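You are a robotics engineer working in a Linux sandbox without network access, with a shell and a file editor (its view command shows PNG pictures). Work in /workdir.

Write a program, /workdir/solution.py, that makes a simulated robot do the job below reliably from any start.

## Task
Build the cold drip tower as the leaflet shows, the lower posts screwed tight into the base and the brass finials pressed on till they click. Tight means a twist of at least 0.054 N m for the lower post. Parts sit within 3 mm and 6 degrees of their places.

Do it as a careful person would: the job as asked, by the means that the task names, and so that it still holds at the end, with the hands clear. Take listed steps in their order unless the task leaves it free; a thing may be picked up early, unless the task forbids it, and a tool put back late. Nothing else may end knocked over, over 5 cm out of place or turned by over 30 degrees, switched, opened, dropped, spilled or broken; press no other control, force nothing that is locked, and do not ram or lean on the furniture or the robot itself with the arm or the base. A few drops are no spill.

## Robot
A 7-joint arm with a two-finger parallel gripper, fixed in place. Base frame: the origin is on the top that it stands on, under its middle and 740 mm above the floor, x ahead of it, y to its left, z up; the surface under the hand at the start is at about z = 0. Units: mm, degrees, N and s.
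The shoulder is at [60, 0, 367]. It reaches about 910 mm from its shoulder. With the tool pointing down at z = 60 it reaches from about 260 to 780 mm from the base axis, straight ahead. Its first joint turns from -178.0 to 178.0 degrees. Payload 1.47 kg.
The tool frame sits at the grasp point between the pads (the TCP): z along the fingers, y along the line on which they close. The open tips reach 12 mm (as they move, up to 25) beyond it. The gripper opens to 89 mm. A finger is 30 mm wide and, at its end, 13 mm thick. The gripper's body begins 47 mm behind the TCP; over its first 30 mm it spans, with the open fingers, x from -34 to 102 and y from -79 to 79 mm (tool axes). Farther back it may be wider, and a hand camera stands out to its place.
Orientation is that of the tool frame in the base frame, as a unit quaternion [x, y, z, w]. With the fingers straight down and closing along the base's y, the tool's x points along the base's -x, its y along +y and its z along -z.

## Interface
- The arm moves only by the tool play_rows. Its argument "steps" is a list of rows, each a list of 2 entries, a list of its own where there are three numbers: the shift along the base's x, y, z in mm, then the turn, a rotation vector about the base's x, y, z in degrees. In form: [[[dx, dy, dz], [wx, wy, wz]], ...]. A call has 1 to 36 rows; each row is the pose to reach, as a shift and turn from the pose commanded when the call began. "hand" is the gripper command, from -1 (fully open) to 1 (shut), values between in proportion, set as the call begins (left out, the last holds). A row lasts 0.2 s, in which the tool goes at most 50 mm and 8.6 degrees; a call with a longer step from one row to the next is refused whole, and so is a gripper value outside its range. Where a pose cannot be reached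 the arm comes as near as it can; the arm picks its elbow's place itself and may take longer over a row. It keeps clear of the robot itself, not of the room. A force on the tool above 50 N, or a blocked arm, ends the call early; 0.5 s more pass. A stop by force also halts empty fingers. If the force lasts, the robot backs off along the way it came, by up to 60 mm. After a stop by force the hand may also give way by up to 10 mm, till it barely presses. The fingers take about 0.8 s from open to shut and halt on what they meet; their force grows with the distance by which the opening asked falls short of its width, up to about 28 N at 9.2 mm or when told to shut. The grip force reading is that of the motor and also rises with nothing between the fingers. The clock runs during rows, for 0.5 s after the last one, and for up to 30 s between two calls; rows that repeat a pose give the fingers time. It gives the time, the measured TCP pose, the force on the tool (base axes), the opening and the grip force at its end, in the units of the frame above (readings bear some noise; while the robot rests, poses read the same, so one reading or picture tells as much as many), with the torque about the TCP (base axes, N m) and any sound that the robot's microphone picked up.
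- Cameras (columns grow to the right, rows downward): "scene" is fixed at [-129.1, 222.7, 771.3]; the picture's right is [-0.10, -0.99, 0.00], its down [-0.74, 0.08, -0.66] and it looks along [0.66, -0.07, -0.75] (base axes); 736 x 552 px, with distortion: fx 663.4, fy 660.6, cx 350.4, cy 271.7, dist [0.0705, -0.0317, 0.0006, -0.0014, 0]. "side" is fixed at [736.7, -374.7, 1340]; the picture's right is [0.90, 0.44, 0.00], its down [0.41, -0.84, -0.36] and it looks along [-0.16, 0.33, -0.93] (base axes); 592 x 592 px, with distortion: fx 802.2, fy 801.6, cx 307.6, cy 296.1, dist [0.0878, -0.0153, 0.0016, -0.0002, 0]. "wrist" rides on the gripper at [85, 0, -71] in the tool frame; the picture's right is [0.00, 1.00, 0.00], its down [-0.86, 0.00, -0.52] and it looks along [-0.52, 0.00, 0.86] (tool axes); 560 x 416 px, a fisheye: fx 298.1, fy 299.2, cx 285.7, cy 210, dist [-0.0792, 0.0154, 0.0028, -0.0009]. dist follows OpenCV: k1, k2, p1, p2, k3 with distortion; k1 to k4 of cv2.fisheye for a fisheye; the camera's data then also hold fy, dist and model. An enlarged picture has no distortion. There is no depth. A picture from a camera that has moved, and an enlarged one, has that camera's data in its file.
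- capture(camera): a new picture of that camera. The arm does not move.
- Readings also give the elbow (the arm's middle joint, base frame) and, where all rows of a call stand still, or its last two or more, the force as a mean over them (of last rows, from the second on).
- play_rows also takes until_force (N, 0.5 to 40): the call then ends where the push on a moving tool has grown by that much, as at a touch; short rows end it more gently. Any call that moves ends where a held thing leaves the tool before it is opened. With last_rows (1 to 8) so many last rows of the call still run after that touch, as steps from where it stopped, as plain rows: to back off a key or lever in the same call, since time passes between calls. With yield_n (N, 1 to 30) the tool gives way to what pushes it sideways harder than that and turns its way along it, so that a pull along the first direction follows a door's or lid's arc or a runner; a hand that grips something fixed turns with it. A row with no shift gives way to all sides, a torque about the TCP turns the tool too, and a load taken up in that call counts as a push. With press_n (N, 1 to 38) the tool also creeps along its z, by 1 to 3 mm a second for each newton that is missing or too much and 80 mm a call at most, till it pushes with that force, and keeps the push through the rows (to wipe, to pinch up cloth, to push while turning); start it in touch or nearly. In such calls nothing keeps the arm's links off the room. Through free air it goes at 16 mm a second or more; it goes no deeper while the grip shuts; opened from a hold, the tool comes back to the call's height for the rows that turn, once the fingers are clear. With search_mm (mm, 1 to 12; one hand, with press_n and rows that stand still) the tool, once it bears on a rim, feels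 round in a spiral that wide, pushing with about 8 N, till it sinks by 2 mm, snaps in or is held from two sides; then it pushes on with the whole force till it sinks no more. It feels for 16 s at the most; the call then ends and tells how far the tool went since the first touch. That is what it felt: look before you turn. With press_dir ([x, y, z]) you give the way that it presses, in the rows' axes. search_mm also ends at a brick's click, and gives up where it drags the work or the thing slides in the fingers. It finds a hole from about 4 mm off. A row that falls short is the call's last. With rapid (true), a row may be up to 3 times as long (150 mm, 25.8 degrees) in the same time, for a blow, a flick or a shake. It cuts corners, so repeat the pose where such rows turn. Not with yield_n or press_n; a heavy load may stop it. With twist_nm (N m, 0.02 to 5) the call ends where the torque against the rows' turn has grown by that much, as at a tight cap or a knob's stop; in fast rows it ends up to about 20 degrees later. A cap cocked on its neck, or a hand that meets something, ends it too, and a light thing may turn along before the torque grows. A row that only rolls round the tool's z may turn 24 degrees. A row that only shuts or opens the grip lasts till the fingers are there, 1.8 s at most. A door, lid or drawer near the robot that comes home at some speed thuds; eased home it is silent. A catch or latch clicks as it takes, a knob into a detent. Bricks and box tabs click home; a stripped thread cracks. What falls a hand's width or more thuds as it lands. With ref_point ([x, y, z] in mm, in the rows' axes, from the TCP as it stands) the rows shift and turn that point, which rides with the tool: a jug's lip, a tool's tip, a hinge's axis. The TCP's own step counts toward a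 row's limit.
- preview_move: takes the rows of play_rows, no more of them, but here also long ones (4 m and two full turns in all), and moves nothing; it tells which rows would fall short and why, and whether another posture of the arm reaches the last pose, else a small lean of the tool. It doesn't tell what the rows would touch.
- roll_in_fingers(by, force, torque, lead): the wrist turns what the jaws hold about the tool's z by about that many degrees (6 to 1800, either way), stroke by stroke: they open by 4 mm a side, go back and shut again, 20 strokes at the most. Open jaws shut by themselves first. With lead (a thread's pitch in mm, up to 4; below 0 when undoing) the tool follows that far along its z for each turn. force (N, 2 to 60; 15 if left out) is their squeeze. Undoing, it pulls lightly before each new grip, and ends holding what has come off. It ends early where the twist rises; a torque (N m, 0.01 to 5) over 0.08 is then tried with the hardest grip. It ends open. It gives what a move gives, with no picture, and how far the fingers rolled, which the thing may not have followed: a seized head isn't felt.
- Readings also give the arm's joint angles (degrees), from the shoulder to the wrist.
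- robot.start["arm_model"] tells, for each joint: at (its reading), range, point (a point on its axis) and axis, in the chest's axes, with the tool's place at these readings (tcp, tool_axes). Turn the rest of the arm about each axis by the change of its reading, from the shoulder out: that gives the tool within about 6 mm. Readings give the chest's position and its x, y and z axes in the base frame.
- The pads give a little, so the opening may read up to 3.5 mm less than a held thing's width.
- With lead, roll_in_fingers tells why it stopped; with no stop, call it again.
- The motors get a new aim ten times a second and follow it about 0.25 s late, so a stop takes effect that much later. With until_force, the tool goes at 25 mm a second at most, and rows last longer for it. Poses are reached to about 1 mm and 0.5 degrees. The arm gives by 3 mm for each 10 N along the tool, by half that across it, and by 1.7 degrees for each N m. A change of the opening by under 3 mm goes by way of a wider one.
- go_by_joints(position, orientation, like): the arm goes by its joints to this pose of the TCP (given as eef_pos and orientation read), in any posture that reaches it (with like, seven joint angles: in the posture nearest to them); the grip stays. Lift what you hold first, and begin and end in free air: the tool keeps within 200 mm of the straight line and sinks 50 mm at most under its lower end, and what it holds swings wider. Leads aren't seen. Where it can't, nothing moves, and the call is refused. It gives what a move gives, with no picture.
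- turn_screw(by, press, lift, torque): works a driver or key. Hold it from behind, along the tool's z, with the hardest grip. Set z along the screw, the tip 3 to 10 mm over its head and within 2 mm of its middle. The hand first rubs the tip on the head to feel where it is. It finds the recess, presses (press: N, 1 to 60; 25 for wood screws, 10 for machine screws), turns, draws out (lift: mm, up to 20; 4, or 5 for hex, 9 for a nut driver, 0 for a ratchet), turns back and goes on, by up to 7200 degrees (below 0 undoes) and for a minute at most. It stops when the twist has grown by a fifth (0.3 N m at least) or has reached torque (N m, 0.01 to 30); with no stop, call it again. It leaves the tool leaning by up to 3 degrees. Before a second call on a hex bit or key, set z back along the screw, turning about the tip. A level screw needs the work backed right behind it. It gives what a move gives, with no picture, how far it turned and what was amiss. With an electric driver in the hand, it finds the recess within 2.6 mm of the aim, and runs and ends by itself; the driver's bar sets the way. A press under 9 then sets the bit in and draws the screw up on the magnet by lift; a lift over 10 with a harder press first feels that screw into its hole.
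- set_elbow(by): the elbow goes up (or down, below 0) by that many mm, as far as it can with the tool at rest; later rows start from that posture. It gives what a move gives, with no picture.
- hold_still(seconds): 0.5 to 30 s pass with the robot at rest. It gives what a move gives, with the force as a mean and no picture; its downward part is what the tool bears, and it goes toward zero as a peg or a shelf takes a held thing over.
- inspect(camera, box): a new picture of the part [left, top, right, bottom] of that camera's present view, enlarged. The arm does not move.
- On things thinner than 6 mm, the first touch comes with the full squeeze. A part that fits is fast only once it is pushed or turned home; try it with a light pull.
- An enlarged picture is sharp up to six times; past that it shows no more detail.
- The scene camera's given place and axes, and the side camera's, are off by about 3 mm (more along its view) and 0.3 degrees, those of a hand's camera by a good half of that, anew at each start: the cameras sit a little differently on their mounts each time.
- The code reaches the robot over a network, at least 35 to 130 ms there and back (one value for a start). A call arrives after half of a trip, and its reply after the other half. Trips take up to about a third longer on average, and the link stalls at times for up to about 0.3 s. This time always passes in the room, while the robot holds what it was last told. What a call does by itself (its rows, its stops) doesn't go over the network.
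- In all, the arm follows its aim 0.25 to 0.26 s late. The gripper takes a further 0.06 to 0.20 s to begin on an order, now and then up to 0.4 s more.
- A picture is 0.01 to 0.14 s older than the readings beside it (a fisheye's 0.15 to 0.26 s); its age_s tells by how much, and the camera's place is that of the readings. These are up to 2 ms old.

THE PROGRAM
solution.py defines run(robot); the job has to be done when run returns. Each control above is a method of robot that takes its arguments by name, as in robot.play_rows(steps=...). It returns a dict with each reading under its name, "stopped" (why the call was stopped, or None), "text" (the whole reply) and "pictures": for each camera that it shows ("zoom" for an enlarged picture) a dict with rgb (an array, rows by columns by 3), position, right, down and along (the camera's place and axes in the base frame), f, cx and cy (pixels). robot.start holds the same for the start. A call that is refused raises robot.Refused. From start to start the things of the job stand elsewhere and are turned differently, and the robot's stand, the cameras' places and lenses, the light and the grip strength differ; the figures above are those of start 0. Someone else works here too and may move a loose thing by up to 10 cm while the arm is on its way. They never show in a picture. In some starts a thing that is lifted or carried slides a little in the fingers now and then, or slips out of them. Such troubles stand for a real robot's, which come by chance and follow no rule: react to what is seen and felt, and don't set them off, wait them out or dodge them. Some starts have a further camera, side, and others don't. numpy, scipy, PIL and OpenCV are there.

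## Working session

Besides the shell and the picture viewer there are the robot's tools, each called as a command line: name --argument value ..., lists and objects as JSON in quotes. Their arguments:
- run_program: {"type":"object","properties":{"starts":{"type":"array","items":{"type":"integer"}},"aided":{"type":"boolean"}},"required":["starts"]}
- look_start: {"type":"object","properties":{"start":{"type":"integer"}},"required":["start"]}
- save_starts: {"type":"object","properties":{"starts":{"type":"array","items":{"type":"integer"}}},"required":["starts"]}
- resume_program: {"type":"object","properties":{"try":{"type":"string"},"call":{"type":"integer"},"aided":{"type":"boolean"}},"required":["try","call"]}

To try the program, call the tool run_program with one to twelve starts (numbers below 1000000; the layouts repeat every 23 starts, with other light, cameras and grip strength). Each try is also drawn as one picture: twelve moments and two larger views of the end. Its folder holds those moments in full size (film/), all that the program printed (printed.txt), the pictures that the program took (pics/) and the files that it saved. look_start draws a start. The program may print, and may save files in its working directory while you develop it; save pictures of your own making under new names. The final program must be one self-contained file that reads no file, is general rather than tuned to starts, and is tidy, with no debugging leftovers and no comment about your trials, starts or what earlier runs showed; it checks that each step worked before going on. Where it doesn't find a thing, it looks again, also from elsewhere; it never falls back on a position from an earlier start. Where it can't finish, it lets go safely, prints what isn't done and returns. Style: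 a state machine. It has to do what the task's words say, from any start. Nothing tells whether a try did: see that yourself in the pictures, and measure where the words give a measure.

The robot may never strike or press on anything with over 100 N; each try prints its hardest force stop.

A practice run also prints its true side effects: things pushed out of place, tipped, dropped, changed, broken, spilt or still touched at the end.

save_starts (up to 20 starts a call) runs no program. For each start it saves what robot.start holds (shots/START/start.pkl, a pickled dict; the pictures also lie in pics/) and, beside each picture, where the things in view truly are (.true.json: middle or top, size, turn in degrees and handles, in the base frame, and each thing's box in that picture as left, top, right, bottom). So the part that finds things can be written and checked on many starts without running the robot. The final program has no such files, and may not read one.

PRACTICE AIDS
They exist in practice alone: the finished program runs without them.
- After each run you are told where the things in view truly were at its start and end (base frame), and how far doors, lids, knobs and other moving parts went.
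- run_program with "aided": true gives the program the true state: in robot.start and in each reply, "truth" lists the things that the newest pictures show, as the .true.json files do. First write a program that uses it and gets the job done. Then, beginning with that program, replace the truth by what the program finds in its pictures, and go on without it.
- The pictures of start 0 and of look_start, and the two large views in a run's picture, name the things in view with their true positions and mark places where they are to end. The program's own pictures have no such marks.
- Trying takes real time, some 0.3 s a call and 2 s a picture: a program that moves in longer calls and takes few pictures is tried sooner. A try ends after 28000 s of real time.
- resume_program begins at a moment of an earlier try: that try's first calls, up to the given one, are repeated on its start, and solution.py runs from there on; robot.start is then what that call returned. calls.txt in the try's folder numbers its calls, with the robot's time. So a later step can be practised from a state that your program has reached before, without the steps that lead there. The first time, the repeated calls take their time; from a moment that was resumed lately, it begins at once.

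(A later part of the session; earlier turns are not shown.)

```bash
cd /workdir; cat src/2_vision.py
```

```text
# ------------------------------------------------------------------------------------------------
# Vision
# ------------------------------------------------------------------------------------------------


def ramp(values, low, high):
    return np.clip((values - low) / (high - low), 0, 1)


def sample(image, pixels):
    """The image's values at the pixels (rows of points), and zero outside it."""
    pixels = np.clip(pixels, -9, 9999).astype(np.float32)
    return cv2.remap(image, pixels[..., 0], pixels[..., 1], cv2.INTER_LINEAR)


def fill(image, pixels, value):
    hull = cv2.convexHull((8 * pixels + 0.5).astype(np.int32).reshape(-1, 2))
    cv2.fillConvexPoly(image, hull, value, cv2.LINE_8, 3)


def grown(mask, radius):
    return cv2.dilate(mask, cv2.getStructuringElement(cv2.MORPH_ELLIPSE, (2 * radius + 1,) * 2))


def silhouette(body, view, size=None, zoom=1, offset=0):
    """An image of the body with 1 + its material in each pixel, and 0 round it."""
    image = np.zeros(size or view.size, np.uint8)
    pixels, depths = view.project(transform(body.pose, body.shape.circles))
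    pixels, depths = pixels * zoom + offset, depths.mean(1)
    for i, material in sorted(body.shape.bands, key=lambda band: -depths[band[0]] - depths[band[0] + 1]):
        fill(image, pixels[i:i + 2], 1 + material)
    if body.shape in (WIDE, NARROW):
        fill(image, 0.4 * (pixels[0] + pixels[-2]) + 0.2 * pixels[[0, -2]].mean((0, 1)), 0)
    return image


class Lens:
    """What is learnt about a camera: how it sits on its mount, and the board's colour in it."""

    def __init__(self):
        self.mount, self.board_colour = np.eye(4), None


class View:
    """An enlarged picture, which has no distortion."""

    def __init__(self, picture, lens, tool=None, opening=None):
        self.image = cv2.GaussianBlur(picture["rgb"].astype(np.float32), (0, 0), 0.8)
        self.size = self.image.shape[:2]
        self.focal, self.middle = picture["f"], np.array([picture["cx"], picture["cy"]])
        self.lens, self.given = lens, shift(picture["position"])
        left, _, right = np.linalg.svd(np.column_stack([picture[k] for k in ("right", "down", "along")]))
        self.given[:3, :3] = left @ right
        fingers = np.zeros(self.size, np.uint8)
        for side in (1, -1) if tool is not None else ():
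            lever = [0, side * (opening / 2 + 36), fingertip(opening) - 60]
            corners = np.r_[finger_corners(opening, side), [lever + 9 * X, lever - 9 * X]]
            fill(fingers, self.project(transform(tool, corners))[0], 1)
        self.free = 1 - grown(fingers, int(self.focal / 100) + 1).astype(np.float32)

    @property
    def camera(self):
        return self.given @ self.lens.mount

    @property
    def eye(self):
        return self.camera[:3, 3]

    def project(self, points):
        """The pixels and the depths of the points."""
        camera = self.camera
        local = (points - camera[:3, 3]) @ camera[:3, :3]
        return self.focal * local[..., :2] / np.maximum(local[..., 2:], 1) + self.middle, local[..., 2]

    def at(self, image, points):
        return sample(image, self.project(points)[0])

    def pixel_size(self, point):
        return max(self.project(point)[1], 1) / self.focal

    def shows(self, body):
        """The share of the body that is in the picture and not behind the fingers."""
        return self.at(self.free, transform(body.pose, body.shape.skin[None, :, :3])).mean()

    def tints(self):
        """How much lighter, redder and yellower than the board each pixel is, as logarithms."""
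        red, green, blue = cv2.split(np.log((self.image + 3) / (self.lens.board_colour + 3)).astype("f"))
        return green, red - green, green - blue

    def paleness(self):
        """How much each pixel looks like paper or cloth, with what is printed on it."""
        _, warm, yellow = self.tints()
        pale = ramp(-warm - 0.5 * yellow, 0.03, 0.12) * self.free
        return cv2.morphologyEx(pale, cv2.MORPH_CLOSE, np.ones((int(self.focal / 24) * 2 + 1,) * 2))

    def materials(self):
        """How much each pixel looks like brass, walnut, glass, and steel or ceramic."""
        light, warm, yellow = self.tints()
        brass = ramp(yellow - 0.9 * warm, 0.15, 0.27) * ramp(warm, -0.16, -0.08) * ramp(yellow, 0.05, 0.2)
        tinted = ramp(yellow - 1.8 * warm, 0.05, 0.13)
        glass = ramp(-warm, 0.04, 0.1) * tinted * (1 - brass) * ramp(light, -1.3, -0.9)
        pale = ramp(-warm, 0.05, 0.1) * (1 - tinted) * ramp(yellow - 1.8 * warm, -0.16, -0.08)
        coarse = cv2.resize(self.image[..., 1], None, fx=120 / self.focal, fy=120 / self.focal)
        around = cv2.resize(cv2.medianBlur(coarse.astype(np.uint8), 17), self.size[::-1]) + 3.0
        reddish = 1.5 * warm - yellow - 0.15 * light + 0.4 * np.log(around / (self.image[..., 1] + 3)).clip(0)
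        walnut = ramp(reddish, 0.17, 0.27) * ramp(-light, 0.1, 0.3) * (1 - np.maximum(pale, brass + glass))
        walnut = walnut.astype("f")
        return cv2.merge([brass, walnut, glass, pale]) * self.free[..., None]


Edges = namedtuple("Edges", "points slopes offsets strengths pixel")


def find_edges(view, body, others, reach):
    """The picture's strongest edges across each visible point of the body's contour.

    offsets are in pixels; slopes tell how many pixels the contour moves as its point moves.
    """
    camera, eye, pixel = view.camera, view.eye, view.pixel_size(body.centre)
    points, directions = body.shape.contour(body.local(eye), 5 * pixel)
    points, directions = transform(body.pose, points), directions @ body.pose[:3, :3].T
    seen = view.at(view.free, points[None])[0] > 0.99
    sight = unit(body.centre - eye)
    for other in others:
        in_line = norm(np.cross(other.centre - eye, sight)) < other.shape.size + body.shape.size
        if in_line and other is not body and getattr(other.shape, "material", GLASS) != GLASS:
            seen &= ~other.shape.hides(other.local(points - 0.5 * sight), other.local(eye))
    if seen.sum() < 12:
        return None
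    points, directions = points[seen], directions[seen]
    pixels, depths = view.project(points)
    along = unit(view.project(points + 0.1 * directions)[0] - pixels)
    across = along[:, ::-1] * [1, -1]
    slopes = np.c_[view.focal * across, -np.sum(across * (pixels - view.middle), 1)] / depths[:, None]
    steps = np.arange(-int(reach / pixel) - 4, int(reach / pixel) + 5)
    lines = pixels[:, None] + steps[:, None] * across[:, None]
    profile = sum(sample(view.image, lines + aside * along[:, None]) for aside in (-1.5, 0, 1.5)) / 3
    change = norm(profile[:, 2:] - profile[:, :-2], axis=2)
    before, peak, after = change[:, :-2], change[:, 1:-1], change[:, 2:]
    contrast = np.where((peak > before) & (peak >= after), peak, 0) / (profile[:, 2:-2].mean(2) + 25)
    offsets = steps[2:-2] + np.clip(0.5 * (before - after) / np.minimum(before - 2 * peak + after, -1e-6), -1, 1)
    best = np.argsort(-contrast, 1)[:, :6]
    contrast, offsets = np.take_along_axis(contrast, best, 1), np.take_along_axis(offsets, best, 1)
    return Edges(points, slopes @ camera[:3, :3].T, offsets, contrast ** 2 / (contrast ** 2 + 0.06 ** 2), pixel)


def edge_score(body, views, others=()):
    """The share of the body's contour that lies on edges of the pictures."""
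    shares, counts = [0], [1e-9]
    for edges in filter(None, (find_edges(view, body, others, 1) for view in views)):
        slack = np.hypot(0.9, 0.3 / edges.pixel)
        shares.append(np.max(edges.strengths * np.exp(-0.5 * (edges.offsets / slack) ** 2), 1).mean())
        counts.append(len(edges.points) * edges.pixel)
    return np.average(shares, weights=counts)


def fit(body, views, spread, others=(), reaches=(3, 1.5, 0.8), axes=None, lens=None):
    """Moves the body till its contour lies on the pictures' edges.

    spread is how far it may be off, along and about the axes (its own, if none are given).
    With a lens, that camera's place on its mount is fitted along with the body.
    """
    axes = (body.pose if axes is None else axes)[:3, :3]
    stiffness = 1 / np.r_[spread, [2, 2, 2, 0.2, 0.2, 0.2] if lens else [1e-4] * 6] ** 2
    total = np.r_[np.zeros(6), twist(np.eye(4), lens.mount) if lens else np.zeros(6)]
    for reach in reaches:
        found = []
        for view in views:
            edges = find_edges(view, body, others, 1.5 * reach)
            if edges:
                columns = [sign * np.c_[edges.slopes @ base,
                                        np.radians(np.cross(edges.points - pivot, edges.slopes)) @ base]
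                           for sign, pivot, base in ((1, body.centre, axes), (-1, view.eye, view.camera[:3, :3]))]
                trust = min(1, 40 / len(edges.points)) / (0.35 ** 2 + (0.2 / edges.pixel) ** 2)
                found.append((edges, np.hstack(columns), trust))
        change = np.zeros(12)
        for k in range(8):
            matrix, pull = np.diag(stiffness), -stiffness * total
            for edges, slopes, trust in found:
                width = max(0.7, 0.5 * 0.85 ** k * reach / edges.pixel)
                votes = edges.strengths * np.exp(-0.5 * ((edges.offsets - (slopes @ change)[:, None]) / width) ** 2)
                weights = trust / (votes.sum(1) + 0.15)
                matrix = matrix + slopes.T @ (slopes * (weights * votes.sum(1))[:, None])
                pull = pull + slopes.T @ (weights * np.sum(votes * edges.offsets, 1))
            change = np.linalg.solve(matrix, pull)
        total += change
        middle = shift(body.shape.height / 2 * Z)
        body.pose = twisted(body.pose @ middle, np.r_[axes @ change[:3], axes @ change[3:6]]) @ inv(middle)
        if lens:
            lens.mount = twisted(np.eye(4), total[6:])


def align_holes(body, views):
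    """Turns a base or shelf about its axis till its three holes lie on those in the pictures."""
    eye = views[0].eye
    if body.shape is not BASE and body.local(eye)[2] < 0:
        body.pose = body.pose @ shift(body.shape.height * Z) @ turn(Y, 180)
    patch = np.concatenate([circle(8) * radius for radius in (2, 5, 7)])
    poses = body.pose @ turn(Z, np.arange(-60, 60, 1.5))
    points = transform(poses, (body.shape.holes[:3, None] + patch).reshape(-1, 3))
    unrest = 0
    for view in views:
        shades = np.log(view.at(view.image, points) + 10).reshape(len(poses), 3, -1, 3)
        visible = view.at(view.free, points).reshape(len(poses), 3, -1).min(2) > 0.99
        unrest = unrest + np.sum(np.minimum(shades.std(2).sum(2), 1) * visible, 1)
    body.pose = poses[np.argmax(unrest)]


def leaning_axes(axis, lean, count):
    """Directions all round the axis, leaning from it by that angle."""
    across = np.eye(3)[np.argmin(np.abs(axis))]
    spokes = circle(count) @ frame(0 * Z, axis, across)[:3, :3].T
    return list(np.cos(np.radians(lean)) * axis + np.sin(np.radians(lean)) * spokes)


ALL_AXES = [Z, -Z] + [axis for lean in range(18, 180, 18)
                      for axis in leaning_axes(Z, lean, 2 + int(16 * np.sin(np.radians(lean))))]
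Match = namedtuple("Match", "score body")
FAIR, GOOD = 0.5, {BRASS: 0.72, WALNUT: 0.68, GLASS: 0.62, PALE: 0.72}
CLOSE_SCORE = {BRASS: 0.3, WALNUT: 0.3, GLASS: 0.22, PALE: 0.3}
HELD_SCORE = SEATED_SCORE = 0.2


class Finder:
    """Looks for parts in several views at once, by the colours that no known thing accounts for."""

    def __init__(self, views, scene, known):
        self.views, self.scene, self.known = views, scene, []
        self.evidence = [view.materials() for view in views]
        self.valid = [cv2.merge([view.free] * 3 + [view.free * scene.wood_mask(view)]) for view in views]
        for body in known:
            self.account_for(body)

    def account_for(self, body):
        self.known.append(body)
        for view, evidence, valid in zip(self.views, self.evidence, self.valid):
            if view.shows(body) > 0:
                margin = 1 + int(1.5 / view.pixel_size(body.centre))
                covered = grown(silhouette(body, view), margin) > 0
                in_front = evidence[covered]
                in_front[:, body.shape.materials] = 0
                valid[covered] *= in_front

    def seeds(self, shape, region, count):
        """The places in the region where most of the shape's materials gather in all views."""
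        step = np.clip(shape.radius / 2.5, 4, 10)
        grid = lattice(*[np.arange(low, high, step) for low, high in np.transpose(region)])
        points = transform(self.scene.base.pose, grid.reshape(len(grid), -1, 3))
        votes, seen = 0, 0
        for view, evidence, valid in zip(self.views, self.evidence, self.valid):
            votes = votes + view.at((evidence * valid)[..., shape.materials].max(2), points)
            seen = seen + view.at(np.maximum(valid[..., shape.material], 0.5 * view.free), points)
        share = ramp(votes / np.maximum(seen, 1.8), 0.5, 0.9).ravel()
        points = points.reshape(-1, 3)
        lit = np.flatnonzero(share)
        share[lit] *= clearance(np.c_[points[lit], 0 * lit][:, None], self.scene.fixtures) > 1
        blur = np.array([shape.radius, shape.radius, shape.height / 2]) / step / 1.8
        share = ndimage.gaussian_filter(share.reshape(grid.shape[:3]), blur, mode="constant").ravel()
        for _ in range(count):
            best = np.argmax(share)
            if share[best] < 0.1:
                break
            yield points[best]
            share[norm((points - points[best]) * [1, 1, 0.4], axis=1) < 1.3 * shape.radius + 12] = 0

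    def sweep(self, shape, centre, axes, reach):
        """For each axis, the body within reach of the centre whose silhouettes suit the colours best."""
        scale = min(shape.size / (12 if len(axes) > 20 else 20), shape.radius / 3)
        half, play = int(1.3 * shape.size / scale) + 3, int(1.5 * reach / scale) + 1
        span = np.arange(fft.next_fast_len(2 * (half + play) + 1, real=True)) - half - play
        offsets = lattice(*[np.linspace(-reach, reach, 15)] * 3).reshape(225, 15, 3)
        bodies = [posed(shape, centre, axis) for axis in axes]
        scores, count = np.zeros((len(axes), 225, 15), "f"), 1e-6
        for view, evidence, valid in zip(self.views, self.evidence, self.valid):
            if view.shows(bodies[0]) < 0.3:
                continue
            middle, zoom = view.project(centre)[0], view.pixel_size(centre) / scale
            pixels = lattice(span, span)[..., ::-1] / zoom + middle
            patch = (0.3 + (sample(evidence, pixels) - 0.3) * sample(valid, pixels))[..., shape.materials]
            labels = np.array([silhouette(body, view, (2 * half + 1,) * 2, zoom, half - zoom * middle)
                               for body in bodies])
            rims = np.array([(grown(label, 2) > 0) & (label == 0) for label in labels])
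            area = np.count_nonzero(labels, axis=(1, 2), keepdims=True).astype("f")
            layers = [(patch[..., i], (labels == 1 + m) / area) for i, m in enumerate(shape.materials)]
            layers.append((patch.max(2), rims / -rims.sum((1, 2), "f", keepdims=True)))
            spectrum = sum(fft.rfft2(layer) * fft.rfft2(kernels, layer.shape).conj() for layer, kernels in layers)
            places = (view.project(centre + offsets)[0] - middle) * zoom + play
            scores += [sample(fits, places) for fits in fft.irfft2(spectrum, patch.shape[:2])]
            count += 1
        matches = [Match(score.max() / count, posed(shape, centre + offsets.reshape(-1, 3)[score.argmax()], axis))
                   for score, axis in zip(scores, axes)]
        return sorted(matches, key=lambda match: -match.score)

    def colour_score(self, body):
        """How much more of the body's materials there is inside its silhouettes than round them."""
        shape, sums = body.shape, np.zeros(5)
        for view, evidence, valid in zip(self.views, self.evidence, self.valid):
            if view.shows(body) > 0:
                pixel = view.pixel_size(body.centre)
                labels = silhouette(body, view)
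                inside = np.nonzero(labels)
                own = (*inside, labels[inside] - 1)
                rim = grown(labels, 1 + int(3.5 / pixel)) > 0
                rim = (*np.nonzero(rim & (grown(labels, int(1 / pixel)) == 0)), shape.material)
                sums += pixel ** 2 * np.array([evidence[own] @ valid[own], valid[own].sum(), len(own[0]),
                                               evidence[rim] @ valid[rim], valid[rim].sum()])
        return sums[0] / max(sums[1], 0.5 * sums[2], 1) - sums[3] / max(sums[4], 1)

    def judge(self, body):
        body.views = [view for view in self.views if view.shows(body) > 0.3]
        gap = clearance(carried(body.pose, body.shape.skin), self.scene.fixtures + self.known)
        score = 0.4 * self.colour_score(body) + 0.6 * edge_score(body, body.views, self.known)
        return Match(score - 0.03 * max(0, -gap - 2) - 0.05 * (gap > 8), body)

    def refine(self, body, leeway):
        """The body set exactly, with its axis turned by about leeway at most, and its score."""
        shape = body.shape
        for lean in (9, 5) if leeway > 5 else ():
            axes = [body.axis] + leaning_axes(body.axis, lean, 6)
            body = self.sweep(shape, body.centre, axes, shape.size / 5)[0].body
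        body = self.sweep(shape, body.centre, [body.axis], max(4, shape.size / 8))[0].body
        views = [view for view in self.views if view.shows(body) > 0.3]
        if len(shape.holes) and views:
            fit(body, views, [4, 4, 4, leeway, leeway, 1], self.known, (4, 2))
            align_holes(body, views)
        fit(body, views, [4, 4, 4, leeway, leeway, 3], self.known)
        return self.judge(body)

    def confirms(self, body):
        """Whether the body is where it was thought to be; if so, its pose is set afresh."""
        score, fresh = self.refine(body, leeway_of(body))
        if score > FAIR and norm(fresh.centre - body.centre) < 5:
            body.pose, body.views = fresh.pose, fresh.views
        return body.pose is fresh.pose

    def standing(self, shape, seed):
        """The shape's best poses near the seed on its foot or on its head. The first is likelier."""
        matches = []
        for score, body in self.sweep(shape, seed, [Z, -Z], 0.7 * shape.size):
            if score > 0.3 and (body.axis[2] > 0 or not len(shape.holes)):
                level = self.refine(body, 0.1)
                matches += [Match(level.score + 0.02 + 0.01 * body.axis[2], level.body), self.refine(level.body, 5)]
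        return matches

    def leaning(self, shape, seed):
        """The shape's best poses near the seed, whichever way it lies."""
        matches, tried = [], []
        for score, body in self.sweep(shape, seed, ALL_AXES, 0.7 * shape.size):
            if score > 0.35 and len(tried) < 4 and all(angle_between(body.axis, a) > 40 for a in tried):
                tried.append(body.axis)
                matches.append(self.refine(body, 10))
        return matches

    def find(self, shapes, region):
        """As many of the shapes as can be found in the region, which is measured from the base."""
        wanted, found = Counter(shapes), []
        for group in ((WIDE, NARROW), (GROUNDS, WATER, CARAFE), (LOWER, UPPER), (LID,),
                      (SPREADER, FILTER), (VALVE,), (FINIAL,)):
            count, matches = sum(wanted[shape] for shape in group), []
            for seed in self.seeds(group[0], region, count + 4) if count else ():
                here = [match for shape in group if wanted[shape] for match in self.standing(shape, seed)]
                if not any(match.score > GOOD[match.body.shape.material] for match in here):
                    here += [match for shape in group if wanted[shape] for match in self.leaning(shape, seed)]
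                matches += here
            for score, body in sorted(matches, key=lambda match: -match.score):
                if wanted[body.shape] and score > FAIR and self.judge(body).score > FAIR:
                    wanted[body.shape] -= 1
                    found.append(body)
                    self.account_for(body)
        return found


def leeway_of(body):
    """How far a body's axis may be off: hardly at all where it stands on a flat end."""
    return 0.1 if abs(body.axis[2]) > 0.9998 else 4


def still_there(body, view, others):
    """Whether a close view shows the body where it was seen before; if so, its pose is set afresh."""
    leeway, fresh = leeway_of(body), Body(body.shape, body.pose)
    fit(fresh, [view], [1.5, 1.5, 1.5, leeway, leeway, 1], others)
    if edge_score(fresh, [view], others) < CLOSE_SCORE[body.shape.material]:
        return False
    body.views.append(view)
    fit(fresh, body.views, [2, 2, 2, leeway, leeway, 1], others, (1.5, 0.8))
    body.pose = fresh.pose
    return edge_score(fresh, [view], others) > 0.8 * CLOSE_SCORE[body.shape.material]


def find_held(shape, expected, tool, view):
    """The part in the fingers: about as expected, or else slid and swung between the pads."""
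    body = Body(shape, expected)
    fit(body, [view], [0.4, 0.2, 0.4, 0.2, 0.3, 0.3], (), (1.5, 0.8), tool)
    matches = [Match(edge_score(body, [view]) + 0.08, body)]
    pads = tool @ shift(12 * Z)
    for slide, swing in itertools.product((0, 4, 9), (0, -8, 8, -18, 18)):
        body = Body(shape, shift(-slide * Z) @ pads @ turn(Y, swing) @ inv(pads) @ expected)
        fit(body, [view], [3, 0.3, 3, 0.5, 6, 1.5], (), (4, 2, 0.8), tool)
        matches.append(Match(edge_score(body, [view]), body))
    return max(matches, key=lambda match: match.score)


def is_seated(body, views, others):
    """Whether the views show the body in the seat where it was left; if so, its pose is set afresh."""
    fresh = Body(body.shape, body.pose)
    fit(fresh, views, [0.5, 0.5, 0.7, 0.4, 0.4, 0.5], others, (1.5, 0.8))
    seated = edge_score(fresh, views, others) > SEATED_SCORE and norm(fresh.centre - body.centre) < 2.2
    if seated:
        body.pose = fresh.pose
    return seated


def measure_base(scene, close, wide):
    """The base's exact pose, or None. The camera's place on its mount is fitted along with it."""
    rough, lens = scene.base, close[0].lens
    centre = Finder(close, scene, []).sweep(BASE, rough.centre, [Z], 35)[0].body.centre
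    base = Body(BASE, shift(centre - rough.centre) @ rough.pose)
    fit(base, close, [6, 6, 6, 0.1, 0.1, 1], (), (8, 4, 2))
    align_holes(base, close)
    fit(base, close + wide, [3, 3, 3, 0.1, 0.1, 2], (), (3, 2, 1.2, 0.8, 0.8), lens=lens)
    return base if edge_score(base, close) > FAIR else None


def find_board(views):
    """The base's rough pose, from the row of three dark discs on the pale board, and its score."""
    step, origin = 6, np.array([-400.0, -1000.0, 30.0])
    ground = origin + step * lattice(range(270), range(334), [0])[:, :, 0]
    total, count = 0, 1e-6
    for view in views:
        red, green, blue = cv2.split(view.at(view.image, ground) + 3)
        wooden = ramp(red / blue, 1.15, 1.3) * (red > green) * view.at(view.free, ground)
        usual = np.sum(green * wooden) / (wooden.sum() + 1)
        total, count = total + wooden * np.log(green / (usual + 1)), count + wooden
    shade = (total / np.maximum(count, 1)).astype("f")
    places = step * lattice(range(-74, 75), range(-74, 75), [0])[:, :, 0]
    best = Match(-1, None)
    for angle in range(-180, 180, 2):
        local = (places @ turn(Z, angle)[:3, :3])[..., :2]
        board = np.all((local > BOARD[0, :2]) & (local < [BOARD[1, 0], 150]), -1)
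        discs = np.min([norm(local - at, axis=-1) for at in [(0, 0)] + SHELF_OFFSETS], 0) < 73
        kernel = (board & ~discs) / np.sum(board & ~discs) - discs / discs.sum()
        scores = cv2.filter2D(shade, -1, kernel.astype("f"), borderType=cv2.BORDER_CONSTANT)
        if scores.max() > best.score:
            foot = ground.reshape(-1, 3)[np.argmax(scores)] - 18 * Z
            best = Match(scores.max(), Body(BASE, shift(foot) @ turn(Z, angle)))
    return best


def board_colour(views, base):
    points = transform(base.pose, lattice(*[np.linspace(*span, 50) for span in BOARD.T[:2]], [0])[:, :, 0])
    return np.median(np.concatenate([v.at(v.image, points)[v.at(v.free, points) > 0.99] for v in views]), 0)


def find_leaflet(views, base):
    """The pose of the middle of the leaflet's lower edge: x along that edge, z up the sheet."""
    papers = [view.paleness() for view in views]
    best = np.array([-170.0, 290, 0])
    for reach, inset in (([130, 70, 20], 16), ([30, 14, 4], 7), ([8, 4, 1], 3)):
        trials = best + reach * lattice(*[np.linspace(-1, 1, 11)] * 3).reshape(-1, 3)
        poses = (base.pose @ shift(trials * [1, 1, 0] + (TABLE[1, 2] + 5) * Z) @ turn(Z, trials[:, 2])
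                 @ turn(X, -LEAFLET_LEAN))
        score = 0
        for sign in (1, -1):
            half, low = LEAFLET_WIDTH / 2 - sign * inset, sign * inset
            border = np.r_[np.linspace([-half, 0, low], [half, 0, low], 30),
                           lattice([-half, half], [0], np.linspace(low, 150, 8)).reshape(-1, 3)]
            points = transform(poses, border)
            score = score + sign * sum(view.at(paper, points).sum(1) for view, paper in zip(views, papers))
        best = trials[np.argmax(score)]
    return poses[np.argmax(score)]


def find_cloth(views, base, leaflet):
    """Balls that fill the heap of pale cloth on the table."""
    step = 6
    ground = lattice(np.arange(BOARD[0, 0], TABLE[1, 0], step), np.arange(BOARD[0, 1], TABLE[1, 1], step),
                     [TABLE[1, 2] + 4])[:, :, 0]
    points = transform(base.pose, ground)
    pale, seen = 0, 1e-6
    for view in views:
        pale = pale + view.at(view.paleness(), points)
        seen = seen + view.at(view.free, points)
    beside = np.abs(transform(inv(leaflet), points)[..., 0]) > LEAFLET_WIDTH / 2 + 30
    cloth = beside & (pale / seen > 0.7) & (ground[..., 1] > BOARD[1, 1])
    depth = step * ndimage.distance_transform_edt(cloth | beside & (seen < 0.5) & (ground[..., 1] > 330))
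    wide = ndimage.binary_propagation(depth > 45, mask=depth > 16)
    depth, balls = depth * (wide & cloth), []
    while depth.max() > 0:
        radius, centre = depth.max(), points.reshape(-1, 3)[np.argmax(depth)]
        balls.append(Body(Block((0, 0, 0), radius), shift(centre + radius / 4 * Z)))
        depth[norm(points - centre, axis=-1) + depth < radius + 14] = 0
    return balls


class Scene:
    """What is known about the table: the fixed things, the loose parts and the tower so far."""

    def __init__(self, base, leaflet=None, cloth=()):
        at = base.pose
        self.base, self.cloth, self.loose, self.placed = base, list(cloth), [], {}
        self.table, self.board = box(at, TABLE), box(at, BOARD)
        self.fixtures = [base, self.table, self.board, box(at, WALL), box(at, WALL_SHELF), *STAND, *cloth,
                         *[holder(at, *measures) for measures in HOLDERS]]
        self.unseen = leaflet is None
        if self.unseen:
            self.leaflet = box(at, UNSEEN_BACK)
            self.fixtures.append(box(at, UNSEEN_FRONT))
        else:
            self.leaflet = box(leaflet, [(-LEAFLET_WIDTH / 2, 0, -5), (LEAFLET_WIDTH / 2, 60, LEAFLET_HEIGHT)])
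        self.fixtures.append(self.leaflet)
        self.inlays = [base, holder(at @ shift(10.5 * Z), 0, 0, 29, 0, 0.5, PALE),
                       *[holder(at @ shift(19.5 * Z), x, y, 6.3, 4.3, 0.5, BRASS) for x, y, _ in CORNERS]]

    def parts(self, *left_out):
        return [body for body in self.loose + list(self.placed.values()) if body not in left_out]

    def obstacles(self, *left_out):
        return self.fixtures + self.parts(*left_out)

    def wood_mask(self, view):
        """1 where the view has bare wood behind the parts, so that pale ones stand out."""
        signs = lattice([-1, 1], [-1, 1], [-1, 1]).reshape(-1, 3)
        table, pale = np.zeros(view.size, np.uint8), np.zeros(view.size, np.uint8)
        for block in [self.table, self.leaflet, STAND[0], *self.cloth]:
            half = block.shape.half + block.shape.rounding * 0.8
            corners = transform(block.pose, signs * half)
            lines = np.linspace(corners[:, None], corners[None], 24).reshape(-1, 3)
            pixels, depths = view.project(lines)
            if np.any(depths > 60):
                fill(table if block is self.table else pale, pixels[depths > 60], 1)
        return 1 - grown(np.maximum(1 - table, pale), 3)
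```

```bash
cd /workdir; cat src/3_planning.py
```

```text
# ------------------------------------------------------------------------------------------------
# Planning
# ------------------------------------------------------------------------------------------------

FINGER_GAP, ARM_GAP, TRAVEL_GAP = 1.2, 12, 20  # least clearances
YAWS = turn(Z, np.arange(0, 360, 15))

# hold is the part's pose in the tool frame; lean is the angle between the tool and the part's axis.
Grip = namedtuple("Grip", "hold width opening lean cost")
Stance = namedtuple("Stance", "cost tool posture")
Transfer = namedtuple("Transfer", "cost grip hold pick hover put")


def shelf_grips(shape):
    """One finger, or a corner of it, goes into the middle hole and the other on the rim."""
    bore, dip = shape.outline[0, 0], 7
    for lean in (0,) if shape is WIDE else (-45, 45):
        inner = np.sqrt(bore ** 2 - (dip if lean else 15) ** 2)
        width, corner = shape.radius - inner, -15 * np.sign(lean)
        for side in (1, -1):
            tool = (shift([0, side * (inner + width / 2), shape.height - dip]) @ turn(Y, 180 + lean)
                    @ shift([-corner, 0, -fingertip(width)]))
            yield Grip(inv(tool), width, width + (12 if lean else 18), lean + side, 0)


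def round_grips(shape):
    """The pads lie on both sides of one of the spans, and the tool leans in the plane between them."""
    for rank, (low, high) in enumerate(shape.grips):
        line = np.linspace(low, high, 40)[:, None] * Z
        width = 2 * max(shape.outline[i:i + 2, 0].max() for i, _ in shape.bands
                        if shape.outline[i, 1] < high - 1 and shape.outline[i + 1, 1] > low)
        tip, body = fingertip(width), [Body(shape, np.eye(4))]
        for lean, height, depth, aside in itertools.product(
                range(-165, 181, 15), np.linspace(low + 2.5, high - 2.5, 3 + (high - low) // 25),
                (3, 7, 14), (0, -9, 9)):
            tool = shift(height * Z) @ turn(Y, 180 + lean) @ shift([-aside, 0, depth - tip])
            on_pad = transform(inv(tool), line) - (tip - 19) * Z
            touch = (high - low) * np.mean((np.abs(on_pad[:, 0]) < 14) & (np.abs(on_pad[:, 2]) < 18.5))
            if touch > 4.5 and clearance(carried(tool, hand_balls(width + 3)), body) > 1:
                cost = (2 * rank + (lean / 90) ** 2 + abs(aside) / 18 + 3 * max(0, 1 - touch / 24) ** 2
                        + 2 * abs(np.sin(np.radians(lean))) / depth)
                yield Grip(inv(tool), width, width + 13, lean, cost)


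@cache
def grips_for(shape):
    return list(shelf_grips(shape) if len(shape.holes) else round_grips(shape))


def posture_cost(postures):
    """Low where the elbow is up and no joint is near its end."""
    spare = np.minimum(postures - JOINT_LOW, JOINT_HIGH - postures)
    return (np.sum((postures[..., [2, 4, 6]] / [70, 110, 200]) ** 2, -1)
            + 2 * np.sum(np.maximum(0, 1 - spare / 25) ** 2, -1))


def tool_costs(tools, balls, obstacles, gap=FINGER_GAP):
    """A first rating of tool poses, by the gripper alone: infinite where it cannot be."""
    along, offset = tools[..., :3, 2], tools[..., :3, 3] - SHOULDER
    wrist = offset - HAND[2] * along
    span = np.hypot(np.sum(wrist * along, -1), norm(np.cross(wrist, along), axis=-1) + HAND[0])
    lean = angle_between(along, -Z)
    costs, possible = np.full(lean.shape, np.inf), (span < 632) & (lean < 92)
    gaps = clearance(carried(tools[possible], balls), obstacles) - gap
    costs[possible] = np.where(gaps > 0, 2 * np.exp(-np.maximum(gaps, 0) / 2.5), np.inf)
    return costs + (lean / 60) ** 2 + 2 * ramp(span, 590, 632) ** 2


def stance_for(tool, obstacles, near, pull=1):
    """The best posture that reaches the pose with the arm clear of the obstacles, if there is one."""
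    postures = postures_for(tool)
    if len(postures):
        gaps = clearance(arm_balls(postures), obstacles)
        costs = posture_cost(postures) + pull * norm(postures - near, axis=1) / 200 + (1 - gaps / NEAR) ** 2
        costs[gaps < ARM_GAP] = np.inf
        if costs.min() < np.inf:
            return Stance(costs.min(), tool, postures[costs.argmin()])
    return None


def way_out(tool, balls, obstacles, directions, length):
    """The shift along that direction which keeps the balls clearest, and its clearance."""
    ways = unit(directions)[:, None] * np.linspace(0, length, 8)[1:, None]
    gaps = clearance(carried(shift(ways) @ tool, balls), obstacles)
    best = np.argmax(np.minimum(gaps, 3).sum(1) - 0.5 * np.arange(len(ways)))
    return ways[best, -1], gaps[best].min()


def retreat(tool, opening, obstacles):
    """Poses that take the open fingers off a part and on to where the camera sees it, if any do."""
    back, balls = -tool[:3, 2], hand_balls(opening)
    way, gap = way_out(tool, balls, obstacles, [back, Z, back + Z], 30)
    near = shift(way) @ tool
    way, further_gap = way_out(near, balls, obstacles, [back, back + Z, Z], 70)
    return [near, shift(way) @ near] if min(gap, further_gap) > FINGER_GAP / 2 else None


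def best_put(body, hold, width, places, obstacles, near, costs=None):
    """The best stance that sets the held body at one of the places, each a (cost, pose)."""
    tools = np.array([pose for _, pose in places]) @ inv(hold)
    if costs is None:
        costs = tool_costs(tools, hand_balls(width + 8), obstacles) + [cost for cost, _ in places]
    found = []
    for i in np.argsort(costs)[:24]:
        if costs[i] == np.inf or found and costs[i] > min(stance.cost for stance in found):
            break
        stance = stance_for(tools[i], obstacles, near)
        raised = stance and stance_for(shift(50 * Z) @ tools[i], obstacles, stance.posture)
        if raised and retreat(tools[i], width + 8, obstacles + [Body(body.shape, places[i][1])]):
            found.append(stance._replace(cost=stance.cost + costs[i]))
    return min(found, key=lambda stance: stance.cost, default=None)


def plan_transfer(body, places, obstacles, posture):
    """The best way to pick the body up and set it at one of the places, if there is one."""
    grips, holed = grips_for(body.shape), len(body.shape.holes) > 0
    poses, extras = np.array([pose for _, pose in places]), np.array([cost for cost, _ in places])
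    options = {}
    for _, group in itertools.groupby(grips, key=lambda grip: grip.width):
        group = list(group)
        unhold = inv([grip.hold for grip in group])[:, None]
        picks = tool_costs(body.pose @ YAWS @ unhold, hand_balls(group[0].opening), obstacles)
        for grip, costs in zip(group, picks):
            puts = None
            for yaw in np.flatnonzero(costs < np.inf):
                hold = grip.hold @ inv(YAWS[yaw]) if holed else grip.hold
                if puts is None or holed:
                    puts = tool_costs(poses @ inv(hold), hand_balls(grip.width + 8), obstacles) + extras
                cost = grip.cost + costs[yaw]
                if cost + puts.min() < options.get((grip.lean, yaw), [np.inf])[0]:
                    options[grip.lean, yaw] = cost + puts.min(), cost, yaw, grip, hold, puts
    found = []
    for bound, cost, yaw, grip, hold, puts in sorted(options.values(), key=lambda option: option[0]):
        if len(found) >= 16 or found and bound > min(transfer.cost for transfer in found):
            break
        pick = stance_for(body.pose @ YAWS[yaw] @ inv(grip.hold), obstacles, posture, 0.2)
        way = pick and retreat(pick.tool, grip.opening, obstacles + [body])
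        hover = way and stance_for(way[-1], obstacles + [body], pick.posture, 10)
        put = hover and best_put(body, hold, grip.width, places, obstacles, pick.posture, puts)
        if put:
            found.append(Transfer(cost + pick.cost + put.cost, grip, inv(pick.tool) @ body.pose, pick, hover, put))
    return min(found, key=lambda transfer: transfer.cost, default=None)


def plan_screwing(post, obstacles, posture):
    """A stance straight over the standing post, 60 mm short of gripping it."""
    stances = [stance_for(post.pose @ shift(155 * Z) @ yaw @ turn(Y, 180), obstacles, posture) for yaw in YAWS]
    return min(filter(None, stances), key=lambda stance: stance.cost, default=None)


def turned_places(shape, pose, cost=0):
    """The places that differ from the pose only in how the part is turned about its axis."""
    return [(cost, pose @ yaw) for yaw in (YAWS[::8] if len(shape.holes) else YAWS)]


def resting_lean(shape):
    """The angle from upright at which the shape lies on its side."""
    leans = np.arange(50, 131)
    ups = np.column_stack([-np.sin(np.radians(leans)), np.cos(np.radians(leans))])
    depths = -np.min(ups @ (shape.outline - [0, shape.height / 2]).T, 1)
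    return leans[np.argmin(depths)]


def spare_places(body, scene, lying):
    """Places for the body on the clearest spot of the board: upright, or else on its side."""
    shape, obstacles = body.shape, scene.obstacles(body)
    spots = lattice(*[np.arange(low + shape.size, high - shape.size, 10) for low, high in BOARD.T[:2]], [0])
    spots = transform(scene.base.pose, spots.reshape(-1, 3))
    floor = [thing for thing in obstacles if thing not in (scene.table, scene.board)]
    room = sum(clearance(np.c_[spots + 15 * Z, np.full(len(spots), radius)][:, None], floor) * weight
               for radius, weight in ((shape.size - 20, 3), (shape.size + 20, 1)))
    spot = spots[np.argmax(room - np.abs(norm(spots[:, :2], axis=1) - 520) / 6)]
    bearing = np.degrees(np.arctan2(spot[1], spot[0]))
    places = []
    for lean, heading in [(resting_lean(shape), bearing + h) for h in range(90, 271, 45)] if lying else [(0, 0)]:
        rest = posed(shape, spot, transform(turn(Z, heading) @ turn(Y, lean), Z)).pose
        rest[2, 3] += spot[2] - transform(rest, shape.circles)[..., 2].min()
        places += [(0, rest @ yaw) for yaw in (YAWS[::12] if lying else YAWS)]
    return places


def plan_view(eye, target, camera, obstacles, posture):
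    """A stance with the hand's camera near that eye and the target a little above its middle."""
    tools, extras = [], []
    inward = unit([-eye[0], -eye[1], 0] if norm(eye[:2]) > 450 else [eye[0], eye[1], 0])
    for up, pull in itertools.product((0, 60, -50, 130), (0, 60, 130)):
        moved = eye + up * Z + pull * inward
        tools.append(frame(moved, target - moved) @ YAWS @ turn(X, -10) @ inv(camera))
        extras.append(np.hypot(up, pull) / 25)
    tools = np.array(tools)
    costs = tool_costs(tools, hand_balls(FULL_OPENING), obstacles, TRAVEL_GAP) + np.array(extras)[:, None]
    tools, costs, found = tools.reshape(-1, 4, 4), costs.ravel(), []
    for i in np.argsort(costs)[:80]:
        if costs[i] == np.inf or found and costs[i] > min(stance.cost for stance in found):
            break
        stance = stance_for(tools[i], obstacles, posture)
        found += [stance._replace(cost=stance.cost + costs[i])] if stance else []
    return min(found, key=lambda stance: stance.cost, default=None)


def joint_line(start, goal):
    return np.linspace(start, goal, 3 + int(np.abs(goal - start).max() / 1.5))


def plan_route(start, goal, balls, obstacles):
    """Postures from start to goal between which the joints may move evenly, or None."""
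    def gaps_at(postures):
        tools = link_poses(postures)[-1]
        return tools[..., :3, 3], clearance(np.concatenate([arm_balls(postures), carried(tools, balls)], -2),
                                            obstacles)

    def passable(a, b):
        points, gaps = gaps_at(joint_line(a, b))
        way = np.r_[0, np.cumsum(norm(np.diff(points, axis=0), axis=1))]
        needed = np.minimum(gaps[0] + 0.15 * way, gaps[-1] + 0.15 * (way[-1] - way)) - 1.5
        bow = norm(points - np.linspace(points[0], points[-1], len(points)), axis=1).max()
        sag = points[[0, -1], 2].min() - points[:, 2].min()
        return np.all(gaps >= np.minimum(needed, TRAVEL_GAP)) and bow < 170 and sag < 35

    if passable(start, goal):
        return [start, goal]
    nodes = [start, goal]
    for end in (start, goal, (start + goal) / 2):
        tool = link_poses(end)[-1]
        inward = np.r_[480 * unit(tool[:2, 3]) - tool[:2, 3], 0]
        sideways = np.cross(Z, unit(tool[:3, 3] * [1, 1, 0]))
        for up, aside in itertools.product((40, 100, 170, 250, 340), (0 * Z, 0.4 * inward, -140 * sideways)):
            stance = stance_for(shift(up * Z + aside) @ tool, obstacles, end, 10) if tool[2, 3] + up < 480 else None
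            if stance and gaps_at(stance.posture)[1] > TRAVEL_GAP:
                nodes.append(stance.posture)
    nodes = np.array(nodes)
    points = link_poses(nodes)[-1][:, :3, 3]
    costs = norm(points[:, None] - points, axis=2) / 200 + np.abs(nodes[:, None] - nodes).max(2) / 120
    queue, reached = [(0, 0, [0])], set()
    while queue:
        _, cost, path = heapq.heappop(queue)
        if path[-1] in reached or len(path) > 1 and not passable(*nodes[path[-2:]]):
            continue
        if path[-1] == 1:
            return list(nodes[path])
        reached.add(path[-1])
        for i in set(range(len(nodes))) - reached:
            so_far = cost + costs[path[-1], i] + 0.5
            heapq.heappush(queue, (so_far + 1.3 * costs[i, 1], so_far, path + [i]))
    return None
```

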